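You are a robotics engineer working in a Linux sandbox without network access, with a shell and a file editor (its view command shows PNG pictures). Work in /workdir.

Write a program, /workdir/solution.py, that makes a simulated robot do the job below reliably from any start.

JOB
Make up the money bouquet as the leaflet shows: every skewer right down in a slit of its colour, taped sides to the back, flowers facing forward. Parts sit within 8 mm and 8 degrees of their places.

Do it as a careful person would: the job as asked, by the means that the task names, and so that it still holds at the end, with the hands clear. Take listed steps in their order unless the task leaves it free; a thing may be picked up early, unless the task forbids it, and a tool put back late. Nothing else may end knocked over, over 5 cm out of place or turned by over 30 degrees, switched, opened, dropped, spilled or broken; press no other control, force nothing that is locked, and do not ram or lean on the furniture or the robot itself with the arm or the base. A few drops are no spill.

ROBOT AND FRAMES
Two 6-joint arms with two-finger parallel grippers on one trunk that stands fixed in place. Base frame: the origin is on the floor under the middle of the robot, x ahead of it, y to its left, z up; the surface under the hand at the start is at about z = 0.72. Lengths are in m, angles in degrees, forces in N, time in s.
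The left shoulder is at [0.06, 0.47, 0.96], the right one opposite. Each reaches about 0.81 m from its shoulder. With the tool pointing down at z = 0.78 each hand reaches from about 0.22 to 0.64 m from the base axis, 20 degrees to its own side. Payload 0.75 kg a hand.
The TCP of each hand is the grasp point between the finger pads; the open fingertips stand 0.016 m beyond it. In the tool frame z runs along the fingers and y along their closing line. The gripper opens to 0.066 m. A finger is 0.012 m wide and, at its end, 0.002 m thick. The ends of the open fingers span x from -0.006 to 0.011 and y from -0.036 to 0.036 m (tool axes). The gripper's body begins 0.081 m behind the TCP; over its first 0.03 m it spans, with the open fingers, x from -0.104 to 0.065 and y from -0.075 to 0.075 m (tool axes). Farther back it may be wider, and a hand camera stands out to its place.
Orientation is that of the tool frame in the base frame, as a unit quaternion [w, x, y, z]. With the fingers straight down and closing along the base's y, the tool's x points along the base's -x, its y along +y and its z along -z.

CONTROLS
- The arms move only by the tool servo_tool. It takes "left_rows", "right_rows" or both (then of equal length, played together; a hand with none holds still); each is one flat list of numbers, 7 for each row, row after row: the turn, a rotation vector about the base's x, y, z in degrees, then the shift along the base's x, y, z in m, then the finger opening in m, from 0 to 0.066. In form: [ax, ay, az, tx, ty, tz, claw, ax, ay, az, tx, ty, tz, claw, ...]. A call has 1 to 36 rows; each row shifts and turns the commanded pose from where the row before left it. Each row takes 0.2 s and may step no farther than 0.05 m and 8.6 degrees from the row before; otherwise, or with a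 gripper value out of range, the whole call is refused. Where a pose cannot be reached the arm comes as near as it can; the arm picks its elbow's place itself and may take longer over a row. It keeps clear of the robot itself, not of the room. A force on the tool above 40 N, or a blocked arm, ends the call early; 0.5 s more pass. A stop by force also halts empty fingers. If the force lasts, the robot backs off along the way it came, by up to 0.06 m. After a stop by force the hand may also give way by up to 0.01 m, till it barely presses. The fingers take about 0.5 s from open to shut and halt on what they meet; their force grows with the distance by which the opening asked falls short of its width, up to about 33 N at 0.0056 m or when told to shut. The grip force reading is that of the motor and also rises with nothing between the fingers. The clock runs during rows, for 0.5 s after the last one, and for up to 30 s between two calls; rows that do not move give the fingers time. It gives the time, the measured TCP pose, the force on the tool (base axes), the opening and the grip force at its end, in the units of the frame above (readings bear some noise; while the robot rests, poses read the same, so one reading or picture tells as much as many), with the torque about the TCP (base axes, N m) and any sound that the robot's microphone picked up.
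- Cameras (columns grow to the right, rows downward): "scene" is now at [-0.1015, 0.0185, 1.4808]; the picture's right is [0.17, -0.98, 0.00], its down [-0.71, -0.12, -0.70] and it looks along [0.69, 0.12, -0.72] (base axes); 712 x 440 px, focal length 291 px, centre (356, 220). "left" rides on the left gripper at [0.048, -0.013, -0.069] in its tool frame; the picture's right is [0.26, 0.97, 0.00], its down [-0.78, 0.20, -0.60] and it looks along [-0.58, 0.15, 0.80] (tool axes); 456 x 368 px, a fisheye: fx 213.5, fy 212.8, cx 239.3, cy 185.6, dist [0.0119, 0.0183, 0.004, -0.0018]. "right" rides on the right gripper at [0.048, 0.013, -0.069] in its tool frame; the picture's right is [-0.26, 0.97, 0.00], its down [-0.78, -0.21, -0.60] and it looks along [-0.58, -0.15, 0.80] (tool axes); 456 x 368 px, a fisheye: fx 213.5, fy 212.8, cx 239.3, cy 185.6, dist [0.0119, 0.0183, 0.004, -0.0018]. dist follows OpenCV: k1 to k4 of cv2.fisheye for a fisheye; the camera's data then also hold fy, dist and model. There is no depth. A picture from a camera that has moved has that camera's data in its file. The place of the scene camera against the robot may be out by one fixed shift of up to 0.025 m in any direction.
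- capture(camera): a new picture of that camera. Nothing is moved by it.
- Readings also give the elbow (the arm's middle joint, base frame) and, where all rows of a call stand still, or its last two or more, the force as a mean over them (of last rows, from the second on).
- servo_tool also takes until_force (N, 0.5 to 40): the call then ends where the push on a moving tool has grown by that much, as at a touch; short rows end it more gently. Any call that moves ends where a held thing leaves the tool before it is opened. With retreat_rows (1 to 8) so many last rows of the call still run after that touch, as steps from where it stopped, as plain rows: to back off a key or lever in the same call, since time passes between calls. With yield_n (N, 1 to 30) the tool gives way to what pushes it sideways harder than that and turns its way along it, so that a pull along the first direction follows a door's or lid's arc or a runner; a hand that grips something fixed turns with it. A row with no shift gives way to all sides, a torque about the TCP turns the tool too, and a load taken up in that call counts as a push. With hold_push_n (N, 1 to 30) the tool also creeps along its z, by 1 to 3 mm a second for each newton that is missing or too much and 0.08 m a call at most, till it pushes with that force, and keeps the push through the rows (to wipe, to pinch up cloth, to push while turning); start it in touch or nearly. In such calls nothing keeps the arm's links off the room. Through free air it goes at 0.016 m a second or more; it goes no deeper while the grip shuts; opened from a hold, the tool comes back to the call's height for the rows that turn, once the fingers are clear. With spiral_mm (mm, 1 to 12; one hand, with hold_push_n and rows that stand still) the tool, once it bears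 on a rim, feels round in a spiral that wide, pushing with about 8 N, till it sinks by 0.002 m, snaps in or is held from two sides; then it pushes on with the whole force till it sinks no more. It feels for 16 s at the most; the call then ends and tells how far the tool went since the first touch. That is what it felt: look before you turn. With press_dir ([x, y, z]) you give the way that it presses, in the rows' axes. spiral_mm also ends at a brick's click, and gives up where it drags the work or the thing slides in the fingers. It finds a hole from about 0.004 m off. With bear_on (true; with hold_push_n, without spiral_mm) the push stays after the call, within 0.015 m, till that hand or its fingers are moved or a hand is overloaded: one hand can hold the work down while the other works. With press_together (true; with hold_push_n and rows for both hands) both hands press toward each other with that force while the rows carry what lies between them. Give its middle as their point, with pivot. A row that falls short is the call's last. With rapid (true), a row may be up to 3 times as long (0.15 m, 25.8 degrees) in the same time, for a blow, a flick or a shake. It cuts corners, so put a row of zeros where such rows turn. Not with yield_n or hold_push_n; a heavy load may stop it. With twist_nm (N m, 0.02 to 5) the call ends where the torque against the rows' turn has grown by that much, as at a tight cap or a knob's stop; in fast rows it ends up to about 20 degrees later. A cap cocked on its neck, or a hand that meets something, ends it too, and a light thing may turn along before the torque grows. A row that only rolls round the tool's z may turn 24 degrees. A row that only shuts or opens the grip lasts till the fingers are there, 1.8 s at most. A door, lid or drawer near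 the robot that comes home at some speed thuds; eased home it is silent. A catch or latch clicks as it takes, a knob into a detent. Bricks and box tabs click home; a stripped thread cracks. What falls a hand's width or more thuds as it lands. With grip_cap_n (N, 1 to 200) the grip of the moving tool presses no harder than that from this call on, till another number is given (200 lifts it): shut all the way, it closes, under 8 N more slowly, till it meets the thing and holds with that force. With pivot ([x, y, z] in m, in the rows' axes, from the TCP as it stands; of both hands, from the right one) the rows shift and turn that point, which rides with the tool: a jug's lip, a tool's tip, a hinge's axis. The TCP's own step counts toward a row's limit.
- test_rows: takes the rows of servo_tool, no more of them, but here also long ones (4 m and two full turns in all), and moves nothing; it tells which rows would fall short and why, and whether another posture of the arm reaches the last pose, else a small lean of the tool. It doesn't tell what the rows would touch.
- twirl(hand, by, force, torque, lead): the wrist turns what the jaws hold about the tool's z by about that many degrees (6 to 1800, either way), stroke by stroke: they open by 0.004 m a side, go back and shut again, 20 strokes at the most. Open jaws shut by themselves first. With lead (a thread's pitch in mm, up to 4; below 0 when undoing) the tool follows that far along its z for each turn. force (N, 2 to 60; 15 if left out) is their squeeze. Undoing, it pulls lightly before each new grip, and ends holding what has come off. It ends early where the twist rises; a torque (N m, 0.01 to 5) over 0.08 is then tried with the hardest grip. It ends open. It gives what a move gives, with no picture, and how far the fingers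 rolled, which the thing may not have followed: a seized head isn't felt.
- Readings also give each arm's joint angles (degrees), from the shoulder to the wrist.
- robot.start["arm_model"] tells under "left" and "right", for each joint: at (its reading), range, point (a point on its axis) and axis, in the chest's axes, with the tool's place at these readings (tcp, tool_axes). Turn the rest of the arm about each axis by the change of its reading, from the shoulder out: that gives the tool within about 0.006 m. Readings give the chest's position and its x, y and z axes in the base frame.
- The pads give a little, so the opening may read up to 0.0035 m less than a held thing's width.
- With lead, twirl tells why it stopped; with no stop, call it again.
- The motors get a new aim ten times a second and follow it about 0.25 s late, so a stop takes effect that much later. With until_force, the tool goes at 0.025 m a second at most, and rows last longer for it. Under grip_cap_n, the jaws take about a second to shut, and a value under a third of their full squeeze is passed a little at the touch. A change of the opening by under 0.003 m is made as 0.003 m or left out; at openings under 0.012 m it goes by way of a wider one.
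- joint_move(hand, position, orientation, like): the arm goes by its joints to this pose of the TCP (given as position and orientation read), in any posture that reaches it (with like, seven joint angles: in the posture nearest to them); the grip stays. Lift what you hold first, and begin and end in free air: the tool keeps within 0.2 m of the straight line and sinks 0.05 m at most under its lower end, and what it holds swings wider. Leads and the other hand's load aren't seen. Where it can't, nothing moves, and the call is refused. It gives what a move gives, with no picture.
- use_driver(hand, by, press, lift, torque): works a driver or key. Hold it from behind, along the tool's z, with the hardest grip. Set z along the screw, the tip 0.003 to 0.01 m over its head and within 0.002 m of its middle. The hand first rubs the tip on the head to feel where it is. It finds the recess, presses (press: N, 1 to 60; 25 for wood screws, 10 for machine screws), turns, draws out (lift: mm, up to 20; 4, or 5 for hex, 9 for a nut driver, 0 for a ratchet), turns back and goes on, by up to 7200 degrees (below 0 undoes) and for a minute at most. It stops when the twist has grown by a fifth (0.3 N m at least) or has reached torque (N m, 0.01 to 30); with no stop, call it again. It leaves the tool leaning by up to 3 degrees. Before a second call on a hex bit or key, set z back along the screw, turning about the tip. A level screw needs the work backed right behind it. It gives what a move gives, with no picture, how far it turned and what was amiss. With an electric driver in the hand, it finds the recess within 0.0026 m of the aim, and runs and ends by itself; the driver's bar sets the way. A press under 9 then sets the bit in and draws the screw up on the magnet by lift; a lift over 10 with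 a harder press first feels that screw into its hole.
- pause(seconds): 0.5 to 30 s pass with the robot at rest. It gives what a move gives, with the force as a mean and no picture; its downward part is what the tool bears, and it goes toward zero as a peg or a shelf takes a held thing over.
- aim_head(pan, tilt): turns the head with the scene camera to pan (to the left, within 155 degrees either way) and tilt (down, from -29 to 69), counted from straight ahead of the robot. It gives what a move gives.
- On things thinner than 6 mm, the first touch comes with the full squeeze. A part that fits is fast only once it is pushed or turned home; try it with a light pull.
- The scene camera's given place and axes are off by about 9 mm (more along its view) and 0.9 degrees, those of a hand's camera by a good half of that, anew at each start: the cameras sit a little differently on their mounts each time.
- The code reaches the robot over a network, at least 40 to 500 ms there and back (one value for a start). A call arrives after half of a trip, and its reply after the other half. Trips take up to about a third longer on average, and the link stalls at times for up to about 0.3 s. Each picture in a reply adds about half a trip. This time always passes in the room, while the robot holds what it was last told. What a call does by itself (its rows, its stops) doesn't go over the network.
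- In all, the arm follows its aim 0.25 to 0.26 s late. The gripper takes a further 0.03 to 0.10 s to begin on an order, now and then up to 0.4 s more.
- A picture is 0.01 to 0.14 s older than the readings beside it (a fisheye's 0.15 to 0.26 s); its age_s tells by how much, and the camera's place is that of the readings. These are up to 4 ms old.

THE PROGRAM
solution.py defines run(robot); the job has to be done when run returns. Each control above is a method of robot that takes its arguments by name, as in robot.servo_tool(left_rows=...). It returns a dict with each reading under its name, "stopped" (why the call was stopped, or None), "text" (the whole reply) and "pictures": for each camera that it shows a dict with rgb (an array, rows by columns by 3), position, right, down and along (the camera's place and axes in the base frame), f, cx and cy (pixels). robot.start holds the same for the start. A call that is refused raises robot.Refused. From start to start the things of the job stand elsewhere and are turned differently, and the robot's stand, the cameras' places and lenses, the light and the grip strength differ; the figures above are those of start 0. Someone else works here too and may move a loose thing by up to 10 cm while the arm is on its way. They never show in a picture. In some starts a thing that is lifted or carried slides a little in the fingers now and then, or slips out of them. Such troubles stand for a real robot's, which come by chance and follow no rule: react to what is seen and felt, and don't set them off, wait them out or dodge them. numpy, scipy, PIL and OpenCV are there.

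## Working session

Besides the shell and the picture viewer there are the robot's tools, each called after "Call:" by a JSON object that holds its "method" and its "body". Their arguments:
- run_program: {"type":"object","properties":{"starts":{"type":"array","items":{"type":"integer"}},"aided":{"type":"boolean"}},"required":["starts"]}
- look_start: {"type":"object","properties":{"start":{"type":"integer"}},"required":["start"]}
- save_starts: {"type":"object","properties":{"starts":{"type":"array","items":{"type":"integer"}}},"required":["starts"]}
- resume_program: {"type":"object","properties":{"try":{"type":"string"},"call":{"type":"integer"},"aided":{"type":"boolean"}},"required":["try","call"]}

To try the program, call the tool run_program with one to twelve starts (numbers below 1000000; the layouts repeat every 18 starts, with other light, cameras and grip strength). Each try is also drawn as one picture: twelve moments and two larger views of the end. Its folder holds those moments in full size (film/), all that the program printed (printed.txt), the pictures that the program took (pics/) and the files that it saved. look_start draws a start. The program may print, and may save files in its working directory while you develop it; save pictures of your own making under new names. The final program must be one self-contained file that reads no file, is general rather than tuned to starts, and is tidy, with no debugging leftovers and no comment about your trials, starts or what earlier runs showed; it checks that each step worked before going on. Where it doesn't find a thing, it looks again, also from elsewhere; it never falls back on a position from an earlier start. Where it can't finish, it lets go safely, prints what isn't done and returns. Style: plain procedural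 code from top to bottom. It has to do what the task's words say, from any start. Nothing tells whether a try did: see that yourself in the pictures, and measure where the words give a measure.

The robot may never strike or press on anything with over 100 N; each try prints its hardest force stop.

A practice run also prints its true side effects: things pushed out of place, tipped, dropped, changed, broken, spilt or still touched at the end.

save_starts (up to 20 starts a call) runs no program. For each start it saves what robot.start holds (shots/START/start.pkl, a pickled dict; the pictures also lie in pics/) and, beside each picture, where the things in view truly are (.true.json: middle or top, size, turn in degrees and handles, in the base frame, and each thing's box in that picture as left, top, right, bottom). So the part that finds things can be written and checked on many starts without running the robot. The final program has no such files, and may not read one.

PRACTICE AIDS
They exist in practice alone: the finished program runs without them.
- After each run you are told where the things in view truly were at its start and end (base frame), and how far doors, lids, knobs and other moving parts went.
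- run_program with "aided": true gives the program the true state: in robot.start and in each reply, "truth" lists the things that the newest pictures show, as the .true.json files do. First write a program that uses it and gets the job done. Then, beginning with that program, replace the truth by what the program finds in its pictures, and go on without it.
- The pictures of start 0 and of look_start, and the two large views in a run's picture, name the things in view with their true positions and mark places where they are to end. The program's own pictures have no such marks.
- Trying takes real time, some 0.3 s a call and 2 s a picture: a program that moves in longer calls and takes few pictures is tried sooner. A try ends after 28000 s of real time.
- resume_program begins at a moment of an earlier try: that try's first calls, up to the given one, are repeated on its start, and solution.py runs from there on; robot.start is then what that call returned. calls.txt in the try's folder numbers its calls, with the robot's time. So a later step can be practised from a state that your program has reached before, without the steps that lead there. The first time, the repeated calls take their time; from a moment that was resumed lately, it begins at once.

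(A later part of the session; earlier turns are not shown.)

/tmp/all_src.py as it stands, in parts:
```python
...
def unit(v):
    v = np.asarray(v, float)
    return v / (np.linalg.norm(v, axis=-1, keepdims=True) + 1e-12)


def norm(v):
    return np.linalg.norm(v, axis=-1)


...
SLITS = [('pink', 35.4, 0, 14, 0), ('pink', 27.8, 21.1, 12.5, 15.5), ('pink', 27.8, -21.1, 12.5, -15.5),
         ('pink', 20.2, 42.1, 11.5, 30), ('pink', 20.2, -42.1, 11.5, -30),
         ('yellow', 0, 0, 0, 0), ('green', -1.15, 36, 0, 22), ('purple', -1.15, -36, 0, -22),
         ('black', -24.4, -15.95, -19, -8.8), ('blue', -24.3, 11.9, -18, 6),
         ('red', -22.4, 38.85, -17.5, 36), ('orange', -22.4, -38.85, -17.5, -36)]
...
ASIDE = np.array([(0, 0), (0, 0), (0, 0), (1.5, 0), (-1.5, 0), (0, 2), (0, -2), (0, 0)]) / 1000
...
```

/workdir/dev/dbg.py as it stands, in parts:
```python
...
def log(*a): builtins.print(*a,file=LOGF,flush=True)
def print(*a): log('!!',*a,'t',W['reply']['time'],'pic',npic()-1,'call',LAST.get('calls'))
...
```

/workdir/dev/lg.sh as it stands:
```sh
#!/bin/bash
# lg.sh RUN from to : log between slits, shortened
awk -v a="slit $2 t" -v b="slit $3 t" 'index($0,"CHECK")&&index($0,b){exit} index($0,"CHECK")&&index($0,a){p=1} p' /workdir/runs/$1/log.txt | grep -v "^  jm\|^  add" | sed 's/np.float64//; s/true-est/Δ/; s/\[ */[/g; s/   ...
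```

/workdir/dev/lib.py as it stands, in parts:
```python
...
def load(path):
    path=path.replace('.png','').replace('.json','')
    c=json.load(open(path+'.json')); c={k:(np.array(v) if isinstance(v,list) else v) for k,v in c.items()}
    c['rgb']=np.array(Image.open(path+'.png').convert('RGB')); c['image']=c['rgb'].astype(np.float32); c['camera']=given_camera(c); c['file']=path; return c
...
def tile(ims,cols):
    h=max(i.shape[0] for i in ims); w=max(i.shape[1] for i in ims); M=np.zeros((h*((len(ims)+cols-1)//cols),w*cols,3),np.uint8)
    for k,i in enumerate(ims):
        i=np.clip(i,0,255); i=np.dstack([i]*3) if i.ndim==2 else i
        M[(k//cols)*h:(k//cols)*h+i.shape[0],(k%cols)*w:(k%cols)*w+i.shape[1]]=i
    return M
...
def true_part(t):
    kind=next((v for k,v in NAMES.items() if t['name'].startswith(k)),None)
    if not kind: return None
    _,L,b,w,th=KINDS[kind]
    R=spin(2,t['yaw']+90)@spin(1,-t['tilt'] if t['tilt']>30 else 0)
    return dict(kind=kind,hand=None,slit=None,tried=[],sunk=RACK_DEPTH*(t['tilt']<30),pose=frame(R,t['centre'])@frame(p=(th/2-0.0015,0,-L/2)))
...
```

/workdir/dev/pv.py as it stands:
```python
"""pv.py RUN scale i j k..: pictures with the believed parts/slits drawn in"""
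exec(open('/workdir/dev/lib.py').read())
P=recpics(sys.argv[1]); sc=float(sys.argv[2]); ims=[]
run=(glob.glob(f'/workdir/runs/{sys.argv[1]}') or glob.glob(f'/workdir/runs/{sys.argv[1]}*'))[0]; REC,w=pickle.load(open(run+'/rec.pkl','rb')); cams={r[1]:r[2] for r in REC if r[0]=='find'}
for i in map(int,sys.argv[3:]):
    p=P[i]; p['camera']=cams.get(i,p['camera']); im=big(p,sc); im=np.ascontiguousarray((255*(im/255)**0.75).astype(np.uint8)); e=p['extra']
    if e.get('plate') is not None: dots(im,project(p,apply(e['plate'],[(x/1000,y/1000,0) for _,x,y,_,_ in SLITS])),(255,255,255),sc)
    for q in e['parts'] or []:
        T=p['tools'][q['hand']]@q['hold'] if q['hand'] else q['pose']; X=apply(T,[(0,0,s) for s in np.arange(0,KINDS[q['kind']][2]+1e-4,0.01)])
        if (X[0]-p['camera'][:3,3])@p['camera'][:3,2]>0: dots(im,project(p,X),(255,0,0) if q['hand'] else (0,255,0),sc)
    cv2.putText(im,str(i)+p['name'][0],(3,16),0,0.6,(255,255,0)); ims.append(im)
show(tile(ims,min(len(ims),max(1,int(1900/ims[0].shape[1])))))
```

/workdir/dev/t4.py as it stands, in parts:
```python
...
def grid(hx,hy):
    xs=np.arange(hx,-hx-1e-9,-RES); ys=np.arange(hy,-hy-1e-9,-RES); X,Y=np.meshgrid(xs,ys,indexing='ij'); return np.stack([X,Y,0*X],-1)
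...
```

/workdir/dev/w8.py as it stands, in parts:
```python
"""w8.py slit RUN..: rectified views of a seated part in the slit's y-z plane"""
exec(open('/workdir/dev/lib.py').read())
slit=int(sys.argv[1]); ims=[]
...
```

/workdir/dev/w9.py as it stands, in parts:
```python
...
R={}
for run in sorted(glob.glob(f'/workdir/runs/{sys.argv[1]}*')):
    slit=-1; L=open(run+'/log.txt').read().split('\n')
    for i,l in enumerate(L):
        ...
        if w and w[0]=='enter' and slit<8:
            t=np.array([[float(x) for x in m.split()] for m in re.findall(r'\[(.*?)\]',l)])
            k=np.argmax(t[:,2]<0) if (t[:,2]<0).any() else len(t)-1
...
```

View /workdir/pics/z.png

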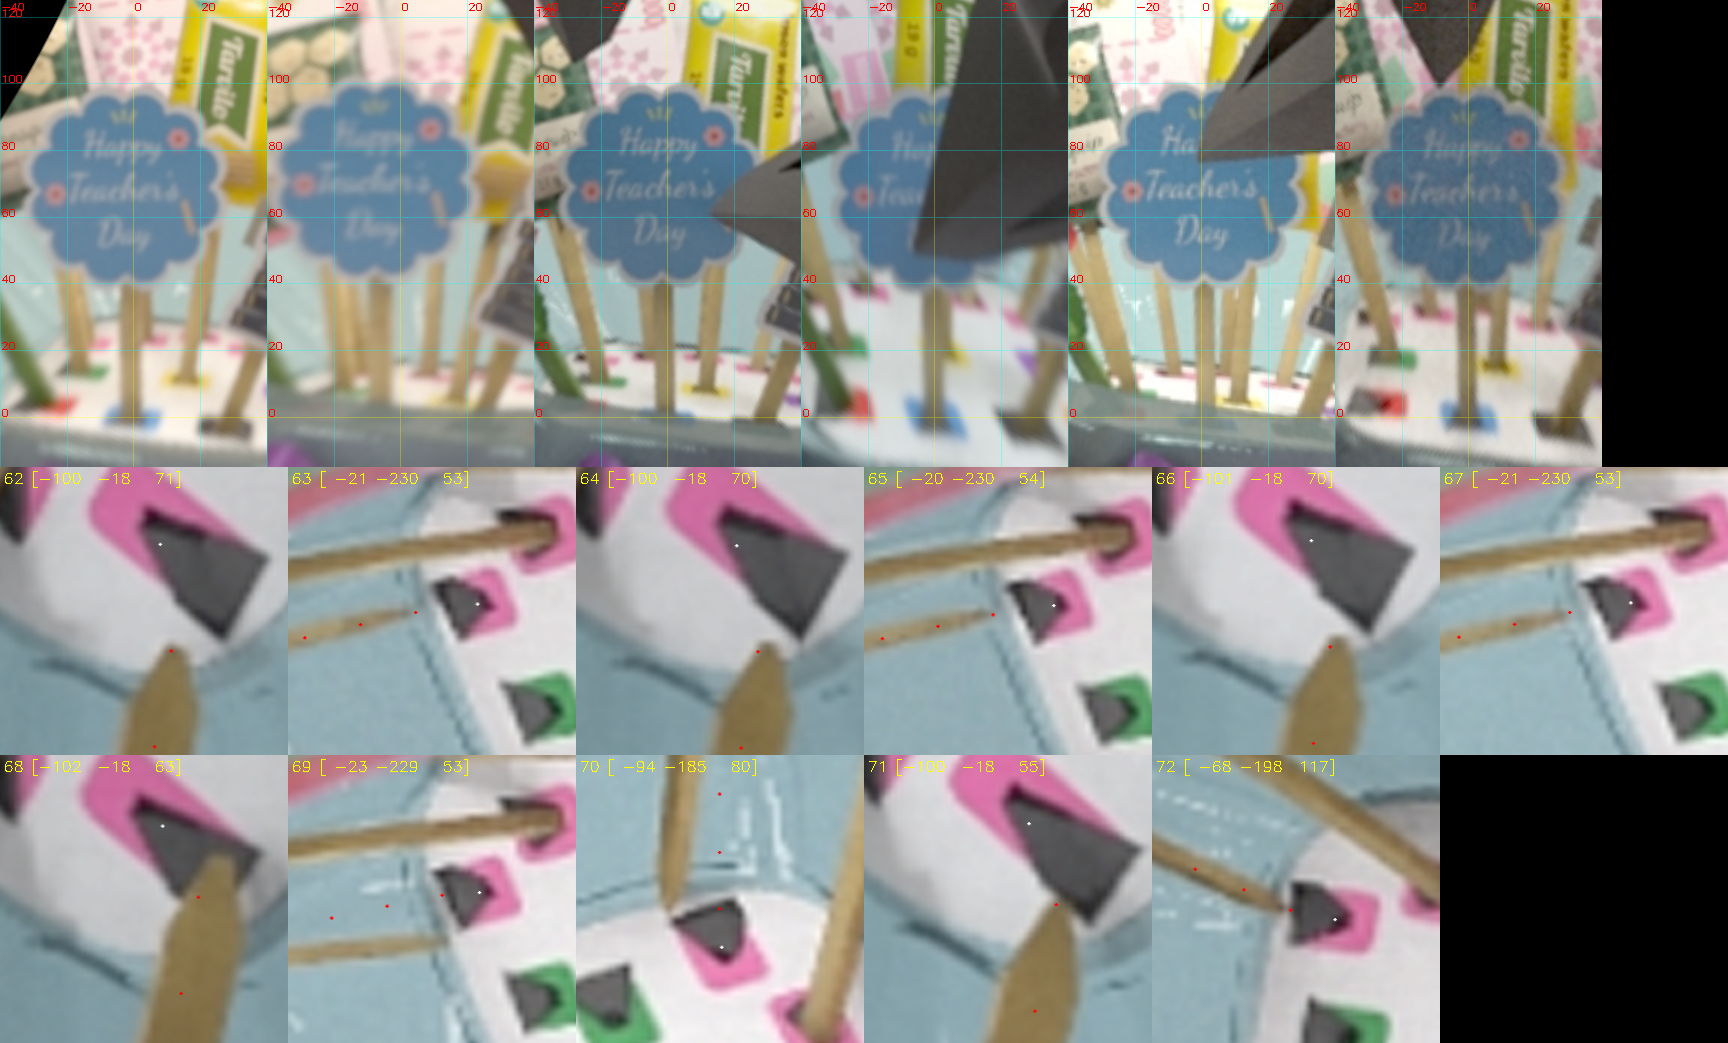

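```bash
cd /workdir; cat > dev/w10.py <<'EOF'
exec(open('/workdir/dev/lib.py').read())
import re
import matplotlib; matplotlib.use('Agg'); import matplotlib.pyplot as plt
fig,ax=plt.subplots(4,6,figsize=(19,11)); G={0:0,1:1,2:1,3:2,4:2,5:3,6:4,7:4,8:5,9:5,10:5,11:5}
for run in sorted(glob.glob(f'/workdir/runs/{sys.argv[1]}*')):
    slit=-1; L=open(run+'/log.txt').read().split('\n'); bad=False
    for i,l in enumerate(L):
        w=l.split()
        if w and w[0]=='CHECK' and w[2]=='slit': slit=int(w[3])
        if w and w[0]=='PUT': n=0
        if w and w[0]=='STOPPED' and slit>=8: bad=True
        if w and w[0]=='enter' and not bad:
            t=np.array([[float(x) for x in m.split()] for m in re.findall(r'\[(.*?)\]',l)])
            t[:,:2]+=(np.sin(np.radians(SLITS[slit][3:]))*(2.5,5)+ASIDE[min(n,7)]*1000); n+=1
            if SLITS[slit][4]<0: t[:,1]*=-1
            ok='g' if w[1]=='True' and 'True' in L[i+2] else 'b' if w[1]=='True' else 'r'
            k=max(np.argmax(t[:,2]<2)-1,0); t=t[k:]
            r=0 if ok!='r' else 2
            ax[r,G[slit]].plot(t[:,0],t[:,2],ok+'.-',lw=0.6,ms=3); ax[r+1,G[slit]].plot(t[:,1],t[:,2],ok+'.-',lw=0.6,ms=3)
for a in ax.ravel(): a.set_xlim(-5,6); a.set_ylim(-10,5); a.grid()
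for j,n in enumerate(['0','1,2','3,4','5','6,7','8-11']):
    for r in range(4): ax[r,j].set_title(n+' '+'xyxy'[r],fontsize=9)
plt.tight_layout(); plt.savefig('/workdir/pics/z.png',dpi=90)
EOF
python3 dev/w10.py 031
```

```text
Traceback (most recent call last):
  File "/workdir/dev/w10.py", line 3, in <module>
    import matplotlib; matplotlib.use('Agg'); import matplotlib.pyplot as plt
    ^^^^^^^^^^^^^^^^^
ModuleNotFoundError: No module named 'matplotlib'
```

View /workdir/pics/z.png

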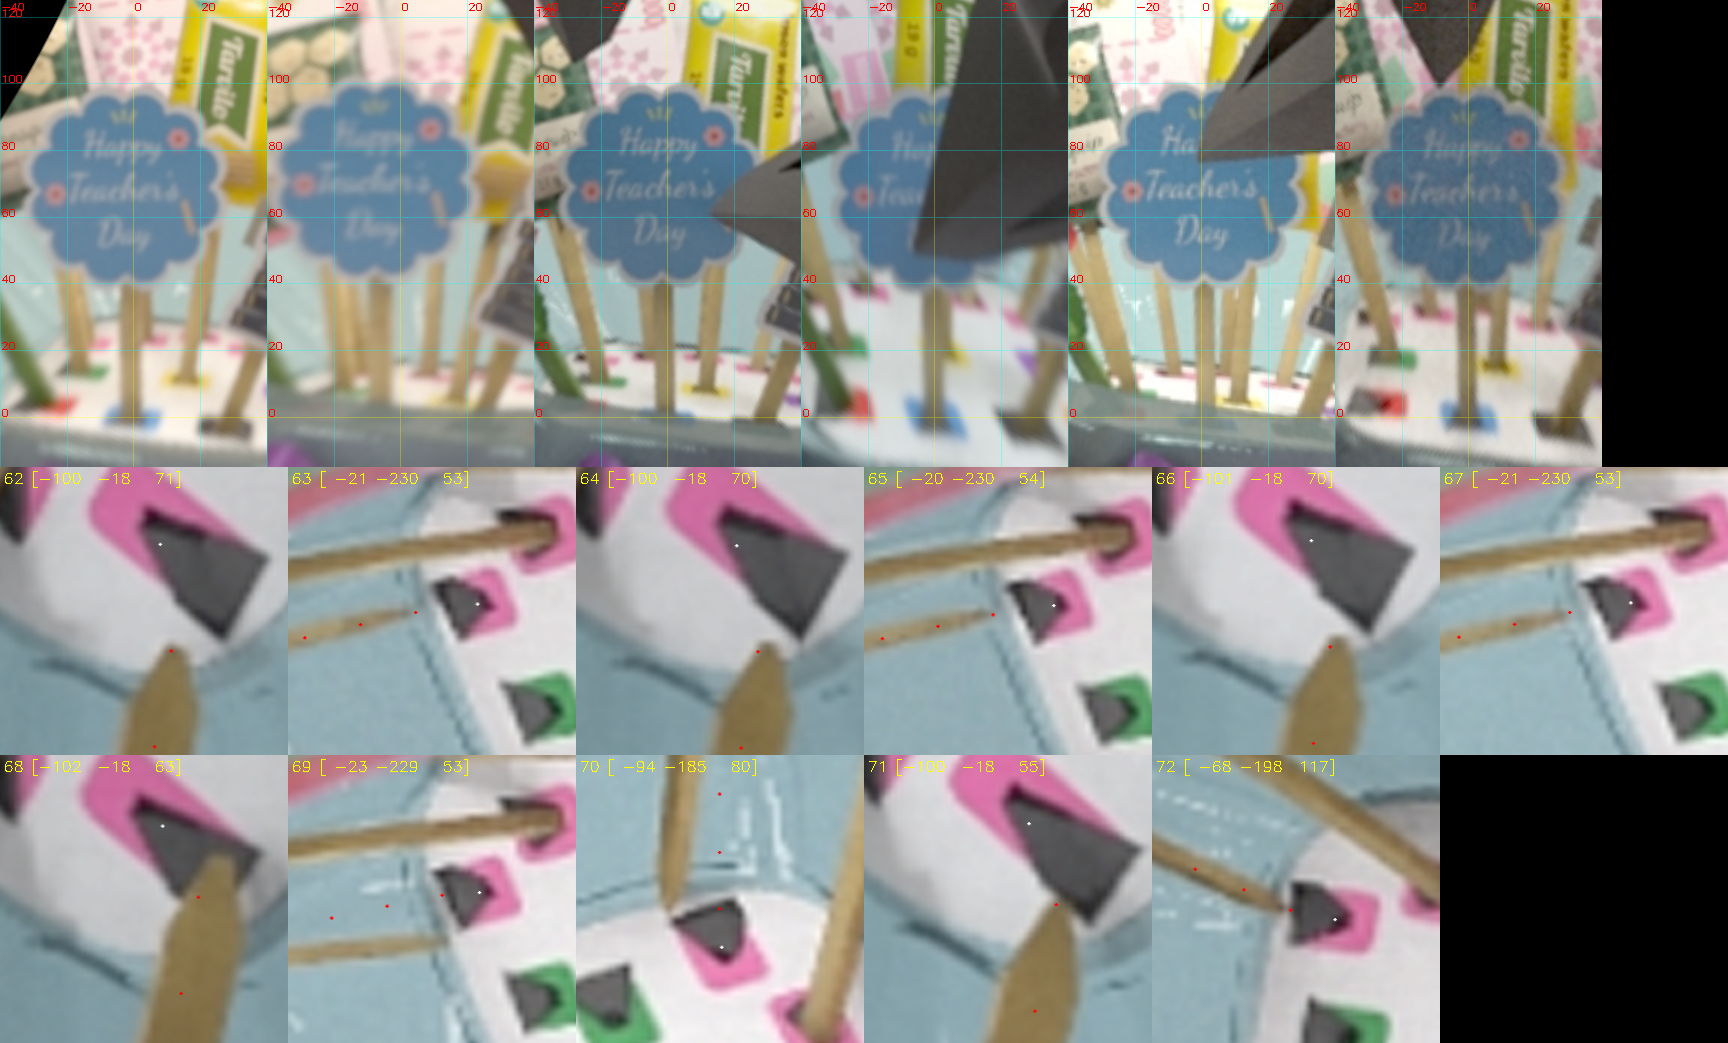

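```bash
cd /workdir; python3 - <<'EOF'
s=open('dev/w10.py').read()
s=s.replace("import matplotlib; matplotlib.use('Agg'); import matplotlib.pyplot as plt\nfig,ax=plt.subplots(4,6,figsize=(19,11)); ","""
I=[np.full((225,250,3),255,np.uint8) for _ in range(24)]
def px(a,z): return np.c_[(np.asarray(a)+5)*22,(5-np.asarray(z))*15].astype(np.int32)
for k,im in enumerate(I):
    for a in range(-4,7,2): cv2.polylines(im,[px([a,a],[5,-10])],False,(0,0,0) if a==0 else (215,215,215))
    for z in range(-8,5,2): cv2.polylines(im,[px([-5,7],[z,z])],False,(0,0,0) if z==0 else (215,215,215))
    cv2.putText(im,['0','1,2','3,4','5','6,7','8-11'][k%6]+' '+'xyxy'[k//6],(3,14),0,0.5,(0,0,0))
def plot(r,j,a,z,c): cv2.polylines(I[r*6+j],[px(a,z)],False,dict(g=(0,160,0),b=(0,0,255),r=(220,0,0))[c],1,cv2.LINE_AA)
""")
s=s[:s.index("            ax[r,G")]+"            plot(r,G[slit],t[:,0],t[:,2],ok); plot(r+1,G[slit],t[:,1],t[:,2],ok)\nshow(tile(I,6))\n"
open('dev/w10.py','w').write(s)
EOF
python3 dev/w10.py 031
```

```text
(no output)
```

View /workdir/pics/z.png

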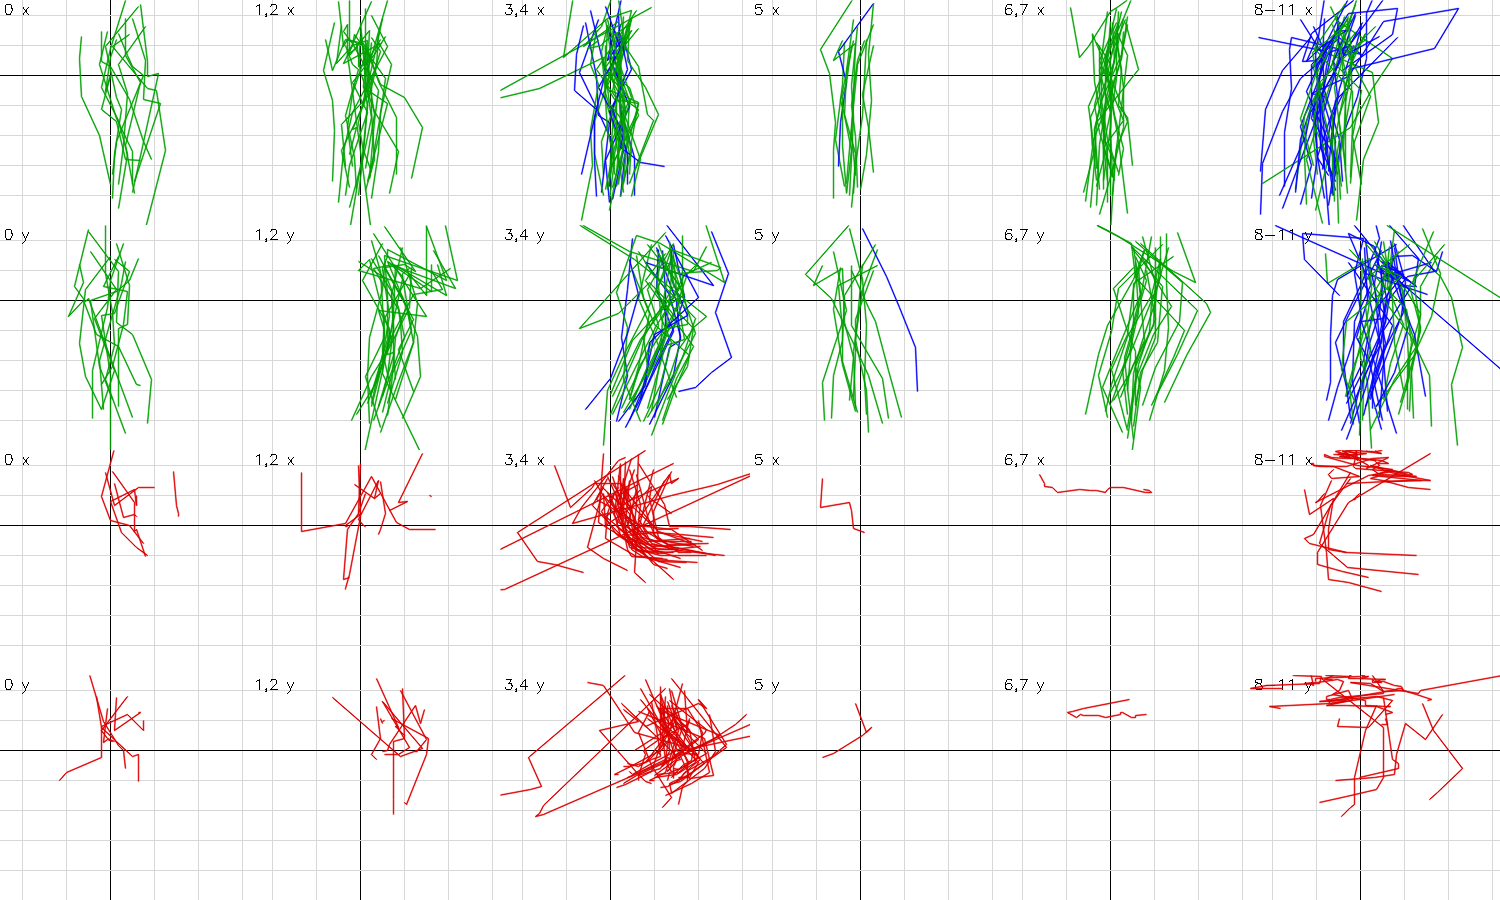

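```bash
cd /workdir; dev/lg.sh 031_start11 0 2 270 | grep "enter" | head -8;  dev/lg.sh 031_start1 1 2 270 | grep "enter"; echo; dev/lg.sh 031_start2 6 7 200 | head -16; echo; dev/lg.sh 031_start3 0 1 200 | head -12
```

```text
 enter False [-0.4 0.5 7.7] [-0.8 0.3 3.5] [-0.8 0.3 3.5] [-0.4 0.2 1.3] [0.7 1.4 2.5] [1.4 1.3 2.5] call 230
 enter False [0.2 -2.1 6.5] [-0.5 -0.6 3.6] [0.5 -0.4 1.5] [0.5 1. -0.4] [0.6 1.3 -0.3] [1. 1.3 -2.1] call 244
 enter False [-0.1 -1.3 6.9] [-1. -0.3 1.9] [-0.6 0.4 0.3] [0.3 0.6 0. ] [0.9 0.7 -1.2] call 259
 enter False [-0.3 0.7 10.7] [1.2 -1.7 7.6] [0.3 0.3 3.9] [0.8 0.8 3.6] [0.9 -0.4 1.3] [1. -0.1 0.8] [1. 0.2 0.6] call 274
 enter True [-0.1 0.7 7.5] [0.8 3.4 7.9] [-0.7 1.2 4.3] [-0.8 0.9 4. ] [-0.4 0.7 2.6] [-0.5 0.5 1.1] [-0.4 0. -1.4] [0.4 -0.5 -4. ] [0.9 -0.3 -7.3] call 293
 enter False [-1.8 0.4 12.2] [-0.7 -0.2 9.2] [0.6 -0.1 4.9] [0.4 -0.6 2.9] [0.6 -0.4 0.8] [0.4 -0.8 -0.3] [0.3 -0.6 -0.6] call 401
 enter False [-1.1 0.2 11.3] [-0.7 0. 9.5] [-0.9 0.3 5.5] [-0.5 0.6 4.1] [-0.6 0.7 0.8] [-0.5 0.2 0.6] [-1. 0.2 -3.3] [-1.2 0.2 -4.2] [-1.2 0.2 -4.3] call 424
 enter False [-1.1 0. 9.4] [-1. 0.6 7.7] [-1.2 0.5 6.2] [-0.8 1.6 2.7] [0.1 1.4 1.8] [0.3 1.2 3. ] [-0.6 0. 0.4] [-0.4 -0.1 -0. ] [-0.3 -0.3 -0.1] call 441
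 enter False [1.4 0.1 9.9] [0.7 -2.2 4.1] [0.9 -1.7 2.4] [1.2 -1.5 2.6] [0.3 -0.5 2.2] [-0.3 0.1 2.1] [-0.6 1.8 0.8] [-1.1 1.7 -0.3] [-1.3 0.8 -3.6] [-1. 0.7 -3.5] call 358
 enter False [-0.6 1.8 9.2] [-0.6 0.7 6.6] [0. -0.4 3.4] [-0. -0.3 2. ] [0.4 -0.4 2.1] [0.1 -0.3 1.8] call 371
 enter False [-0.6 -0.3 8.4] [-0.7 0.3 5.8] [-0.6 0.5 4. ] [-0.5 1.7 0.7] [-1.2 1.3 0. ] [-1.2 1.2 -0.1] [-1.1 1.3 -0.1] call 384
 enter False [-0. 0.2 9.2] [-0.3 0.1 6. ] [-0.2 0.3 4.9] [0.8 -0.6 4.8] [-0.3 0.4 1.5] [0.1 0.3 1.6] [-0.7 0.7 1. ] call 398
 enter True [-0.9 0.5 10.2] [-1.3 1.7 7.6] [-1.4 1.9 4.8] [-0.2 0.6 3.5] [-0.7 0.1 0.3] [-0.3 0.2 -1.7] [-0.2 0.2 -3.7] [-0.3 -0.5 -7.1] call 414

CHECK 655 slit 6 t 1444.4 real 1060 cpu 71 pic 90
 examine r True pic 90-91 rot [-0.1 -1.5] tip [-2. -0.5 -0.1] sd 0.7 6.0 22 Δ [4.5 2.7 1.8] tilt 1/1 yaw -90
 PICK crackers ('right', (2.0), 'face(s134,a30,f) > front(s63,p25,u)')
 grip r 0.0116 13.5
STOPPED 1519.1 servo_tool stopped in row 5 (right hand): the held thing left the tool [] call 688
!! green slit: it has slipped out of the fingers t 1523.5 pic 91 call 691
 examine r True pic 92-95 93x 94x rot [-0.8 0.3] tip [2.2 1.8 -0.1] sd 0.8 6.0 22 Δ [5.3 3. -44.5] tilt 1/2 yaw -90
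 PICK crackers ('right', (2.0), 'face(s134,a30,u) > front(s63,p25,u)')
 grip r 0.0 30.3
!! green slit: the fingers closed on nothing t 1579.3 pic 95 call 717
 examine r True pic 96-99 96x 98x rot [0.1 -0. ] tip [1. -2.6 -0. ] sd 1.6 6.0 22 Δ [4.4 5.7 -44.5] tilt 1/2 yaw -90
 PICK crackers ('right', (2.2), 'face(s134,a60,u) > front(s70,p15,u)')
 home r [-0.4 0.4 -2.1]
 grip r 0.0023 16.8
!! green slit: the fingers closed on nothing t 1639.9 pic 99 call 745
 examine r False pic 100-102 100x 101x 102x Δ [4.4 4.7 -44.5] tilt 1/2 yaw -90

CHECK 148 slit 0 t 402.4 real 243 cpu 20 pic 33
 examine l True pic 33-34 rot [-0.2 -0.7] tip [-1.3 -5.1 -0. ] sd 0.6 6.0 22 Δ [2.8 1.2 2. ] tilt 1/1 yaw -90
 PICK note ('right', (1.3), 'front(s72,p40,u)')
 grip r 0.0046 33.4
!! pink slit: out of reach t 448.6 pic 34 call 168
 PUT r front(s72,p40,u) call 168
STOPPED 450.8 servo_tool stopped in row 4 (right hand): the held thing left the tool [] call 169
!! pink slit: it has slipped out of the fingers t 454.7 pic 34 call 172
 examine l True pic 35-36 rot [1.5 -1.9] tip [4. 7.5 0.2] sd 0.7 6.0 22 Δ [1.4 -1.9 -0.9] tilt 2/4 yaw -90
 PICK note ('left', (1.5), 'face(s226,a75,u) > front(s72,p20,u)')
 grip l 0.0 32.8
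 slide to 18: -17 -3 11 18 aside [1.1 -1.5]
```

```bash
cd /workdir; dev/lg.sh 031_start11 10 11 170 | grep -v "loose\|home" | head -32; echo; dev/lg.sh 031_start6 10 11 170 | head -14; echo;  dev/lg.sh 031_start2 10 11 200 | head -6; python3 dev/pv.py 031_start4 0.7 61 62 63 64 65 66
```

```text
CHECK 1313 slit 10 t 2380.3 real 2011 cpu 105 pic 173
 examine r True pic 173-174 rot [-0. 0.] tip [0.3 1. -0.6] sd 0.6 0.6 33 Δ [3.8 -3.7 3.4] tilt 90/90 yaw -169
 PICK red daisy ('right', (5.1), 'edge(s58,p-160,f) > face(s100,a120,f)')
 grip r 0.0048 26.9
 PASS r edge(s58,p-160,f) > face(s100,a120,f) call 1333
 examine l True pic 175-176 rot [-0.3 -1.7] tip [6.3 -0.4 5.2] sd 0.5 0.8 32 Δ [5.4 -4. -2.5] tilt 62/61 yaw 153
 grip l 0.0147 12.7
 PUT l face(s100,a119,f) call 1359
 examine r True pic 177-178 rot [0.2 2.4] tip [-3.9 -3.2 -1.9] sd 0.5 0.9 23 Δ [4.7 -0.3 -0.9] tilt 37/37 yaw -100
 examine r False pic 179-182 179x 180x 181x 182x Δ [-14.3 -8.3 -17.9] tilt 37/40 yaw -92
STOPPED 2506.9 servo_tool stopped in row 5 (left hand): the held thing left the tool [] call 1381
!! red slit: it has slipped out of the fingers t 2510.3 pic 182 call 1384
 settle ('UP', 'tape 0.00 body 0.43', 'Δ [0.4 1.3 1.9] tilt 90/90 yaw -104')
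 examine l True pic 190-191 rot [-0. 0.] tip [-1.1 -0.4 -1. ] sd 0.5 0.5 33 Δ [1.4 1.4 0.8] tilt 90/90 yaw -104
 PICK red daisy ('right', (5.0), 'rim(face,k-45,p-48,u) > face(s100,a120,f)')
 grip r 0.0345 13.2
STOPPED 2609.4 servo_tool stopped in row 4 (right hand): the held thing left the tool [] call 1430
!! red slit: it has slipped out of the fingers t 2612.9 pic 191 call 1433
 settle ('UP', 'tape 0.00 body 0.33', 'Δ [-0.9 -3.7 -0.4] tilt 90/89 yaw -88')
 examine l True pic 197-198 rot [-0.1 -0.1] tip [4.1 0.8 -0.7] sd 0.4 0.6 33 Δ [-0.2 -4.6 3.7] tilt 90/89 yaw -88
 PICK red daisy ('right', (5.5), 'rim(face,k-30,p-48,u) > face(s100,a120,f)')
 grip r 0.0348 13.2
STOPPED 2691.7 servo_tool stopped in row 10 (right hand): the held thing left the tool [] call 1468
!! red slit: it has slipped out of the fingers t 2695.1 pic 198 call 1471
 settle ('UP', 'tape 0.00 body 0.42', 'Δ [-0.8 1.8 1.4] tilt 90/90 yaw -85')
 examine l True pic 204-205 rot [-0.8 -0.3] tip [-2.1 -0.3 -0.9] sd 0.4 0.9 33 Δ [0.1 1.3 -0.9] tilt 90/90 yaw -85
 PICK red daisy ('right', (5.1), 'rim(face,k-30,p-48,u) > face(s100,a120,f)')
 glance r True pic 206 rot [-0.1 0.1] tip [-2.5 0.9 6.4] sd 2.1 1.0 3 Δ [-6.2 -0. -3.3] tilt 90/90 yaw -85
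 grip r 0.0 0.0
!! red slit: the fingers closed on nothing t 2779.8 pic 206 call 1510
 examine l False pic 207-210 207x 209x 210x rot [-2.2 12.7] tip [-21. -3.9 2.9] sd 5.6 0.7 3 Δ [-11.2 -46. -3.3] tilt 90/90 yaw -41
!! red slit: it is not where it was t 2816.2 pic 210 call 1525

CHECK 1208 slit 10 t 2411.6 real 2033 cpu 107 pic 162
 examine r True pic 162-163 rot [0.2 -0.1] tip [4.6 0.9 -8.9] sd 0.8 0.6 33 Δ [-1.3 0.6 -0.4] tilt 90/90 yaw 1
 PICK red daisy ('right', (5.3), 'rim(back,k45,p-16,f) > face(s100,a60,u)')
 glance r True pic 164 rot [-0.4 0.1] tip [-1. -0.8 1.3] sd 1.4 1.2 3 Δ [-1.6 1.9 0.5] tilt 90/90 yaw 1
 home r [2.9 -0. 1.3]
 grip r 0.04 13.4
 PASS r rim(back,k45,p-16,f) > face(s100,a60,u) call 1230
STOPPED 2470.6 servo_tool stopped in row 22 (right hand): the held thing left the tool [] call 1231
!! red slit: it has slipped out of the fingers t 2474.3 pic 164 call 1234
 loose red daisy 0 pic 164
 loose red daisy 2 0.14 [137.1 -199.2 -64. ] pic 166
 loose red daisy 2 pic 168
 settle ('down', 'tape 0.83 body 0.21', 'Δ [1.7 -3. 1.6] tilt 90/90 yaw 87')
 examine r True pic 169-170 rot [0. 0.] tip [-4. 1.7 6.1] sd 1.0 1.0 33 Δ [-4.4 -1.2 5.5] tilt 90/90 yaw 87

CHECK 1158 slit 10 t 2531.3 real 1896 cpu 109 pic 166
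 examine r True pic 166-167 rot [-0. -0.] tip [0.7 0.5 -0.9] sd 0.3 0.4 33 Δ [4. -1.4 1.2] tilt 90/90 yaw 117
 PICK red daisy ('right', (4.9), 'edge(s38,p-180,f) > face(s100,a120,f)')
 glance r True pic 168 rot [-0. 0.] tip [-0.2 -0.5 0.4] sd 1.3 0.9 3 Δ [3.9 -2. 1.4] tilt 90/90 yaw 117
STOPPED 2566.6 servo_tool None ["row 2 (row 2: the arm would meet the robot's body; short by 0.004 m and 0.0 degrees)"] call 1172
!! red slit: the hand met something t 2570.7 pic 168 call 1175
```

View /workdir/pics/z.png

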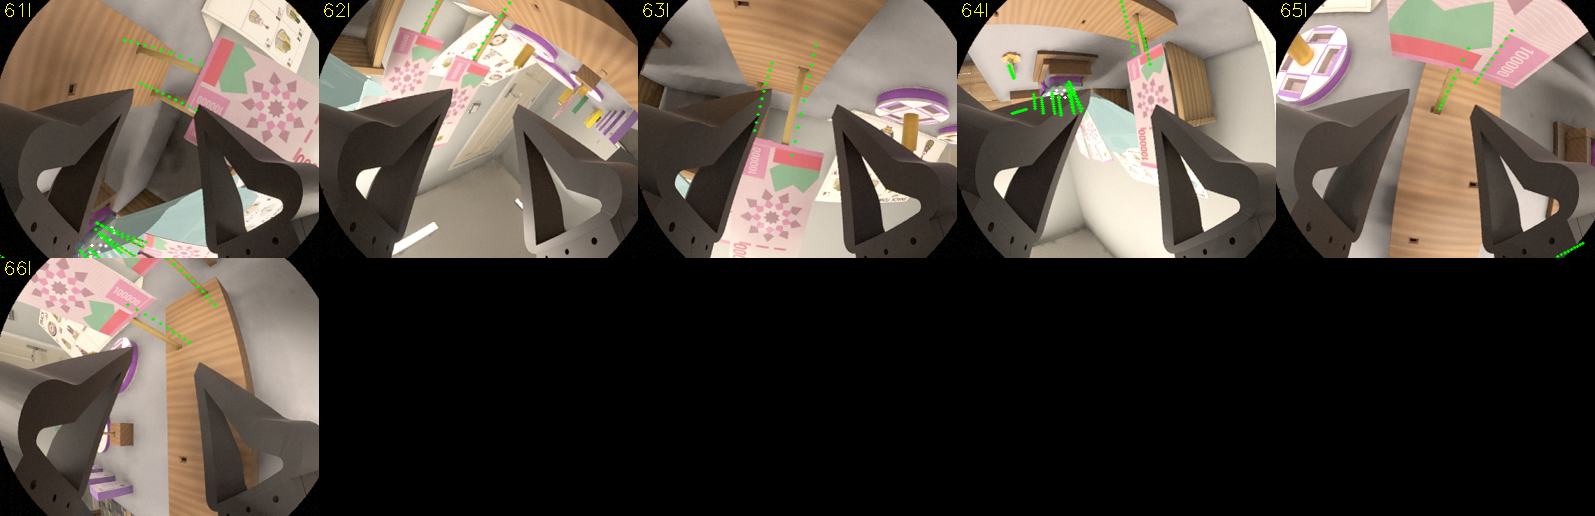

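```bash
cd /workdir; cat > dev/w11.py <<'EOF'
"""w11.py RUN..: how far sight lines to standing skewers miss the true ones (after a rigid fit of the frame)"""
exec(open('/workdir/dev/lib.py').read())
for run in sys.argv[1:]:
    REC,w=pickle.load(open(f'/workdir/runs/{run}/rec.pkl','rb')); pics=[r for r in REC if r[0]=='pic']; rows=[]
    start={}
    for p in pics[:30]:
        for t in p[4]['truth'] or []:
            q=true_part(t) if 'carton' not in t['name'] else None
            if q and q['sunk']: start[tuple(np.round(q['pose'][:2,3],2))]=q
    for _,i,cam,T,kind,span,reach,swing,ways in [r for r in REC if r[0]=='find']:
        if ways and abs(span[0]-0.034)<1e-6 and abs(T[1,3]-w['plate'][1,3])>0.2:
            q=min(start.values(),key=lambda q:norm(q['pose'][:3,3]-T[:3,3])); way=unit(np.mean(ways[:2],0)[:2]); n=np.array((-way[1],way[0]))
            rows.append((i,pics[i][1][0],n,(cam[:2,3]-q['pose'][:2,3])@n,q['pose'][:2,3]-w['plate'][:2,3],np.degrees(pics[i][4]['motors'][pics[i][1]])))
    A=np.array([[*n,n@(-p[1],p[0])] for _,_,n,_,p,_ in rows]); b=np.array([r[3] for r in rows]); x=least_squares(lambda x:(A@x-b)*1000,np.zeros(3),loss='cauchy').x; e=(b-A@x)*1000
    print(run,'frame',x*1000,'sd %.1f'%e.std(),*['%d%s:%.0f'%(r[0],r[1],v) for r,v in zip(rows,e) if abs(v)>2.5],len(rows))
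    if len(sys.argv)==2:
        for r,v in zip(rows,e): print(r[0],r[1],r[2],'%.1f'%v,r[5].round())
EOF
python3 dev/w11.py $(for s in 0 1 2 3 4 5 6 7 8 9 10 11; do echo 031_start$s; done); python3 dev/w11.py 031_start4 | head -22; grep -h "^plate" runs/031_start4/log.txt; sed -n '/^def camera_in_tool/,$p' src/c_plate.py
```

```text
031_start0 frame [-0.27 -2.54  0.  ] sd 0.9 113r:3 22
031_start1 frame [ 7.13  2.16 10.03] sd 0.9 21
031_start2 frame [-2.55 -2.64 -6.59] sd 0.9 26
031_start3 frame [-3.6  -6.26 -4.23] sd 1.1 36l:-3 23
031_start4 frame [ 7.21 -2.18  7.45] sd 3.8 35l:-5 36l:-9 44l:-7 51l:-3 62l:3 63l:-3 64l:10 105l:9 128r:3 150r:3 26
031_start5 frame [3.99 2.99 8.26] sd 1.4 140r:4 303r:3 21
031_start6 frame [8.45 5.35 8.  ] sd 1.1 48l:-3 20
031_start7 frame [ 5.71 -4.1  -4.05] sd 1.8 35l:5 68l:4 87r:4 20
031_start8 frame [ 2.01  1.7  -6.8 ] sd 1.6 36l:-4 50l:-3 20
031_start9 frame [ 1.81  2.83 -3.44] sd 1.2 20
031_start10 frame [6.96 2.13 5.52] sd 1.4 35l:-3 51l:3 67l:3 21
031_start11 frame [  1.51 -10.57 -14.48] sd 1.1 53l:-3 22
031_start4 frame [ 7.21 -2.18  7.45] sd 3.8 35l:-5 36l:-9 44l:-7 51l:-3 62l:3 63l:-3 64l:10 105l:9 128r:3 150r:3 26
35 l [-0.73  0.69] -4.7 [ 73.  27.  99. -27.  79. 107.]
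36 l [0.5  0.87] -9.0 [ 80.   1. 147. -77.  35.  62.]
44 l [-0.08  1.  ] -6.7 [ 81.  14. 140. -82.  59. 114.]
45 l [-0.89  0.45] -0.2 [  73.   39.  100.  -46.   86. -162.]
51 l [0.05 1.  ] -3.3 [ 66.  29. 127. -89.  53. 121.]
52 l [-0.95  0.31] 0.6 [ 65.  54.  60. -45. 108. 155.]
61 l [-0.11  0.99] 0.3 [ 58.  31. 118. -88.  53.  51.]
62 l [-0.75  0.66] 2.7 [ 69.  57.  84. -71. 100. 159.]
63 l [-0.05  1.  ] -2.5 [  46.   24.  130. -110.   33.  144.]
64 l [0.65 0.76] 9.7 [ 12.  -5. 149. -70. -35.  15.]
65 l [0.16 0.99] 2.4 [  45.   26.  127. -110.   32.  -39.]
66 l [-0.72  0.69] -2.2 [  62.   38.  110.  -77.   65. -103.]
104 l [-0.35  0.94] 0.6 [ 55.  37. 112.  85. -62.   8.]
105 l [0.94 0.34] 8.7 [  4.  24. 102.  61.  50. -74.]
116 r [-0.97  0.26] -0.8 [-14.  50.  91.  72.  78. -38.]
117 r [0.45 0.89] -0.3 [ 56.  32.  87. -51.  76.  46.]
118 r [-0.99 -0.12] -0.3 [  -5.   56.   68.   64.   93. -122.]
119 r [-0.83  0.56] -1.9 [ -15.   34.  123.   87.   68. -123.]
127 r [-0.65  0.76] -0.2 [  -9.   18.  138.   99.   44. -133.]
128 r [-0.93 -0.38] 2.8 [-15.  54.  81.  58.  93. 127.]
136 r [-0.99 -0.12] -0.6 [  -3.   52.   83. -119.  -85.  100.]
plate [448.4 -30.6 798.7] off [12.4 -0.6  1.7] 12 offsets [-2.1  0.7 -1.9  1.9  2.3  0.3] [-2.  -0.3 -0.1  4.  -1.3  1.3]
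def camera_in_tool(hand):
    return W['mount'][hand] @ nudge(W['mount_error'][hand])


def note_view(hand, motors, camera, information):
    """Keep a measured camera pose (in the plate's frame) for the calibration."""
    spread = np.linalg.inv(information + 1e-3 * np.eye(6)) * 2 + np.diag(np.repeat([0.004, 0.0003], 3) ** 2)
    W['views'].append((hand, motors, camera, np.linalg.cholesky(np.linalg.inv(spread)).T))


def calibrate():
    """Fit each arm's joint offsets and camera mount, and the plate's place, to all views of the plate."""
    def unpack(x):
        for i, hand in enumerate(HANDS):
            W['offset'][hand], W['mount_error'][hand] = x[12 * i:12 * i + 6], x[12 * i + 6:12 * i + 12]
        W['plate'] = frame(turn(2, x[27]), x[24:27])

    def misfit(x):
        unpack(x)
        parts = [(x - expected) / spread]
        for hand, (motors, seen, weights) in views.items():
            R, tcp = links(hand, motors + W['offset'][hand])[:2]
            tools = np.tile(np.eye(4), (len(R), 1, 1))
            tools[:, :3, :3], tools[:, :3, 3] = R, tcp
            D = seen @ inverse(W['plate']) @ tools @ camera_in_tool(hand)
            parts.append(np.einsum('nij,nj->ni', weights, np.c_[rotvec(D[:, :3, :3]), D[:, :3, 3]]).ravel())
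        return np.concatenate(parts)

    views = {}
    for hand in HANDS:
        own = [(motors, inverse(camera), weights) for h, motors, camera, weights in W['views'] if h == hand]
        if own:
            views[hand] = [np.array(column) for column in zip(*own)]
    plate = W['plate']
    start = np.r_[np.concatenate([np.r_[W['offset'][h], W['mount_error'][h]] for h in HANDS]),
                  plate[:3, 3], np.arctan2(plate[1, 0], plate[0, 0])]
    expected = np.r_[np.zeros(24), plate[:2, 3], PLATE_HEIGHT, start[27]]
    spread = np.r_[np.tile(np.repeat([0.04, 0.006, 0.0035], [6, 3, 3]), 2), 0.05, 0.05, 0.01, 0.1]
    fit = least_squares(misfit, start, x_scale=0.01, loss='soft_l1', f_scale=2, max_nfev=15)
    unpack(fit.x)
    return fit
```

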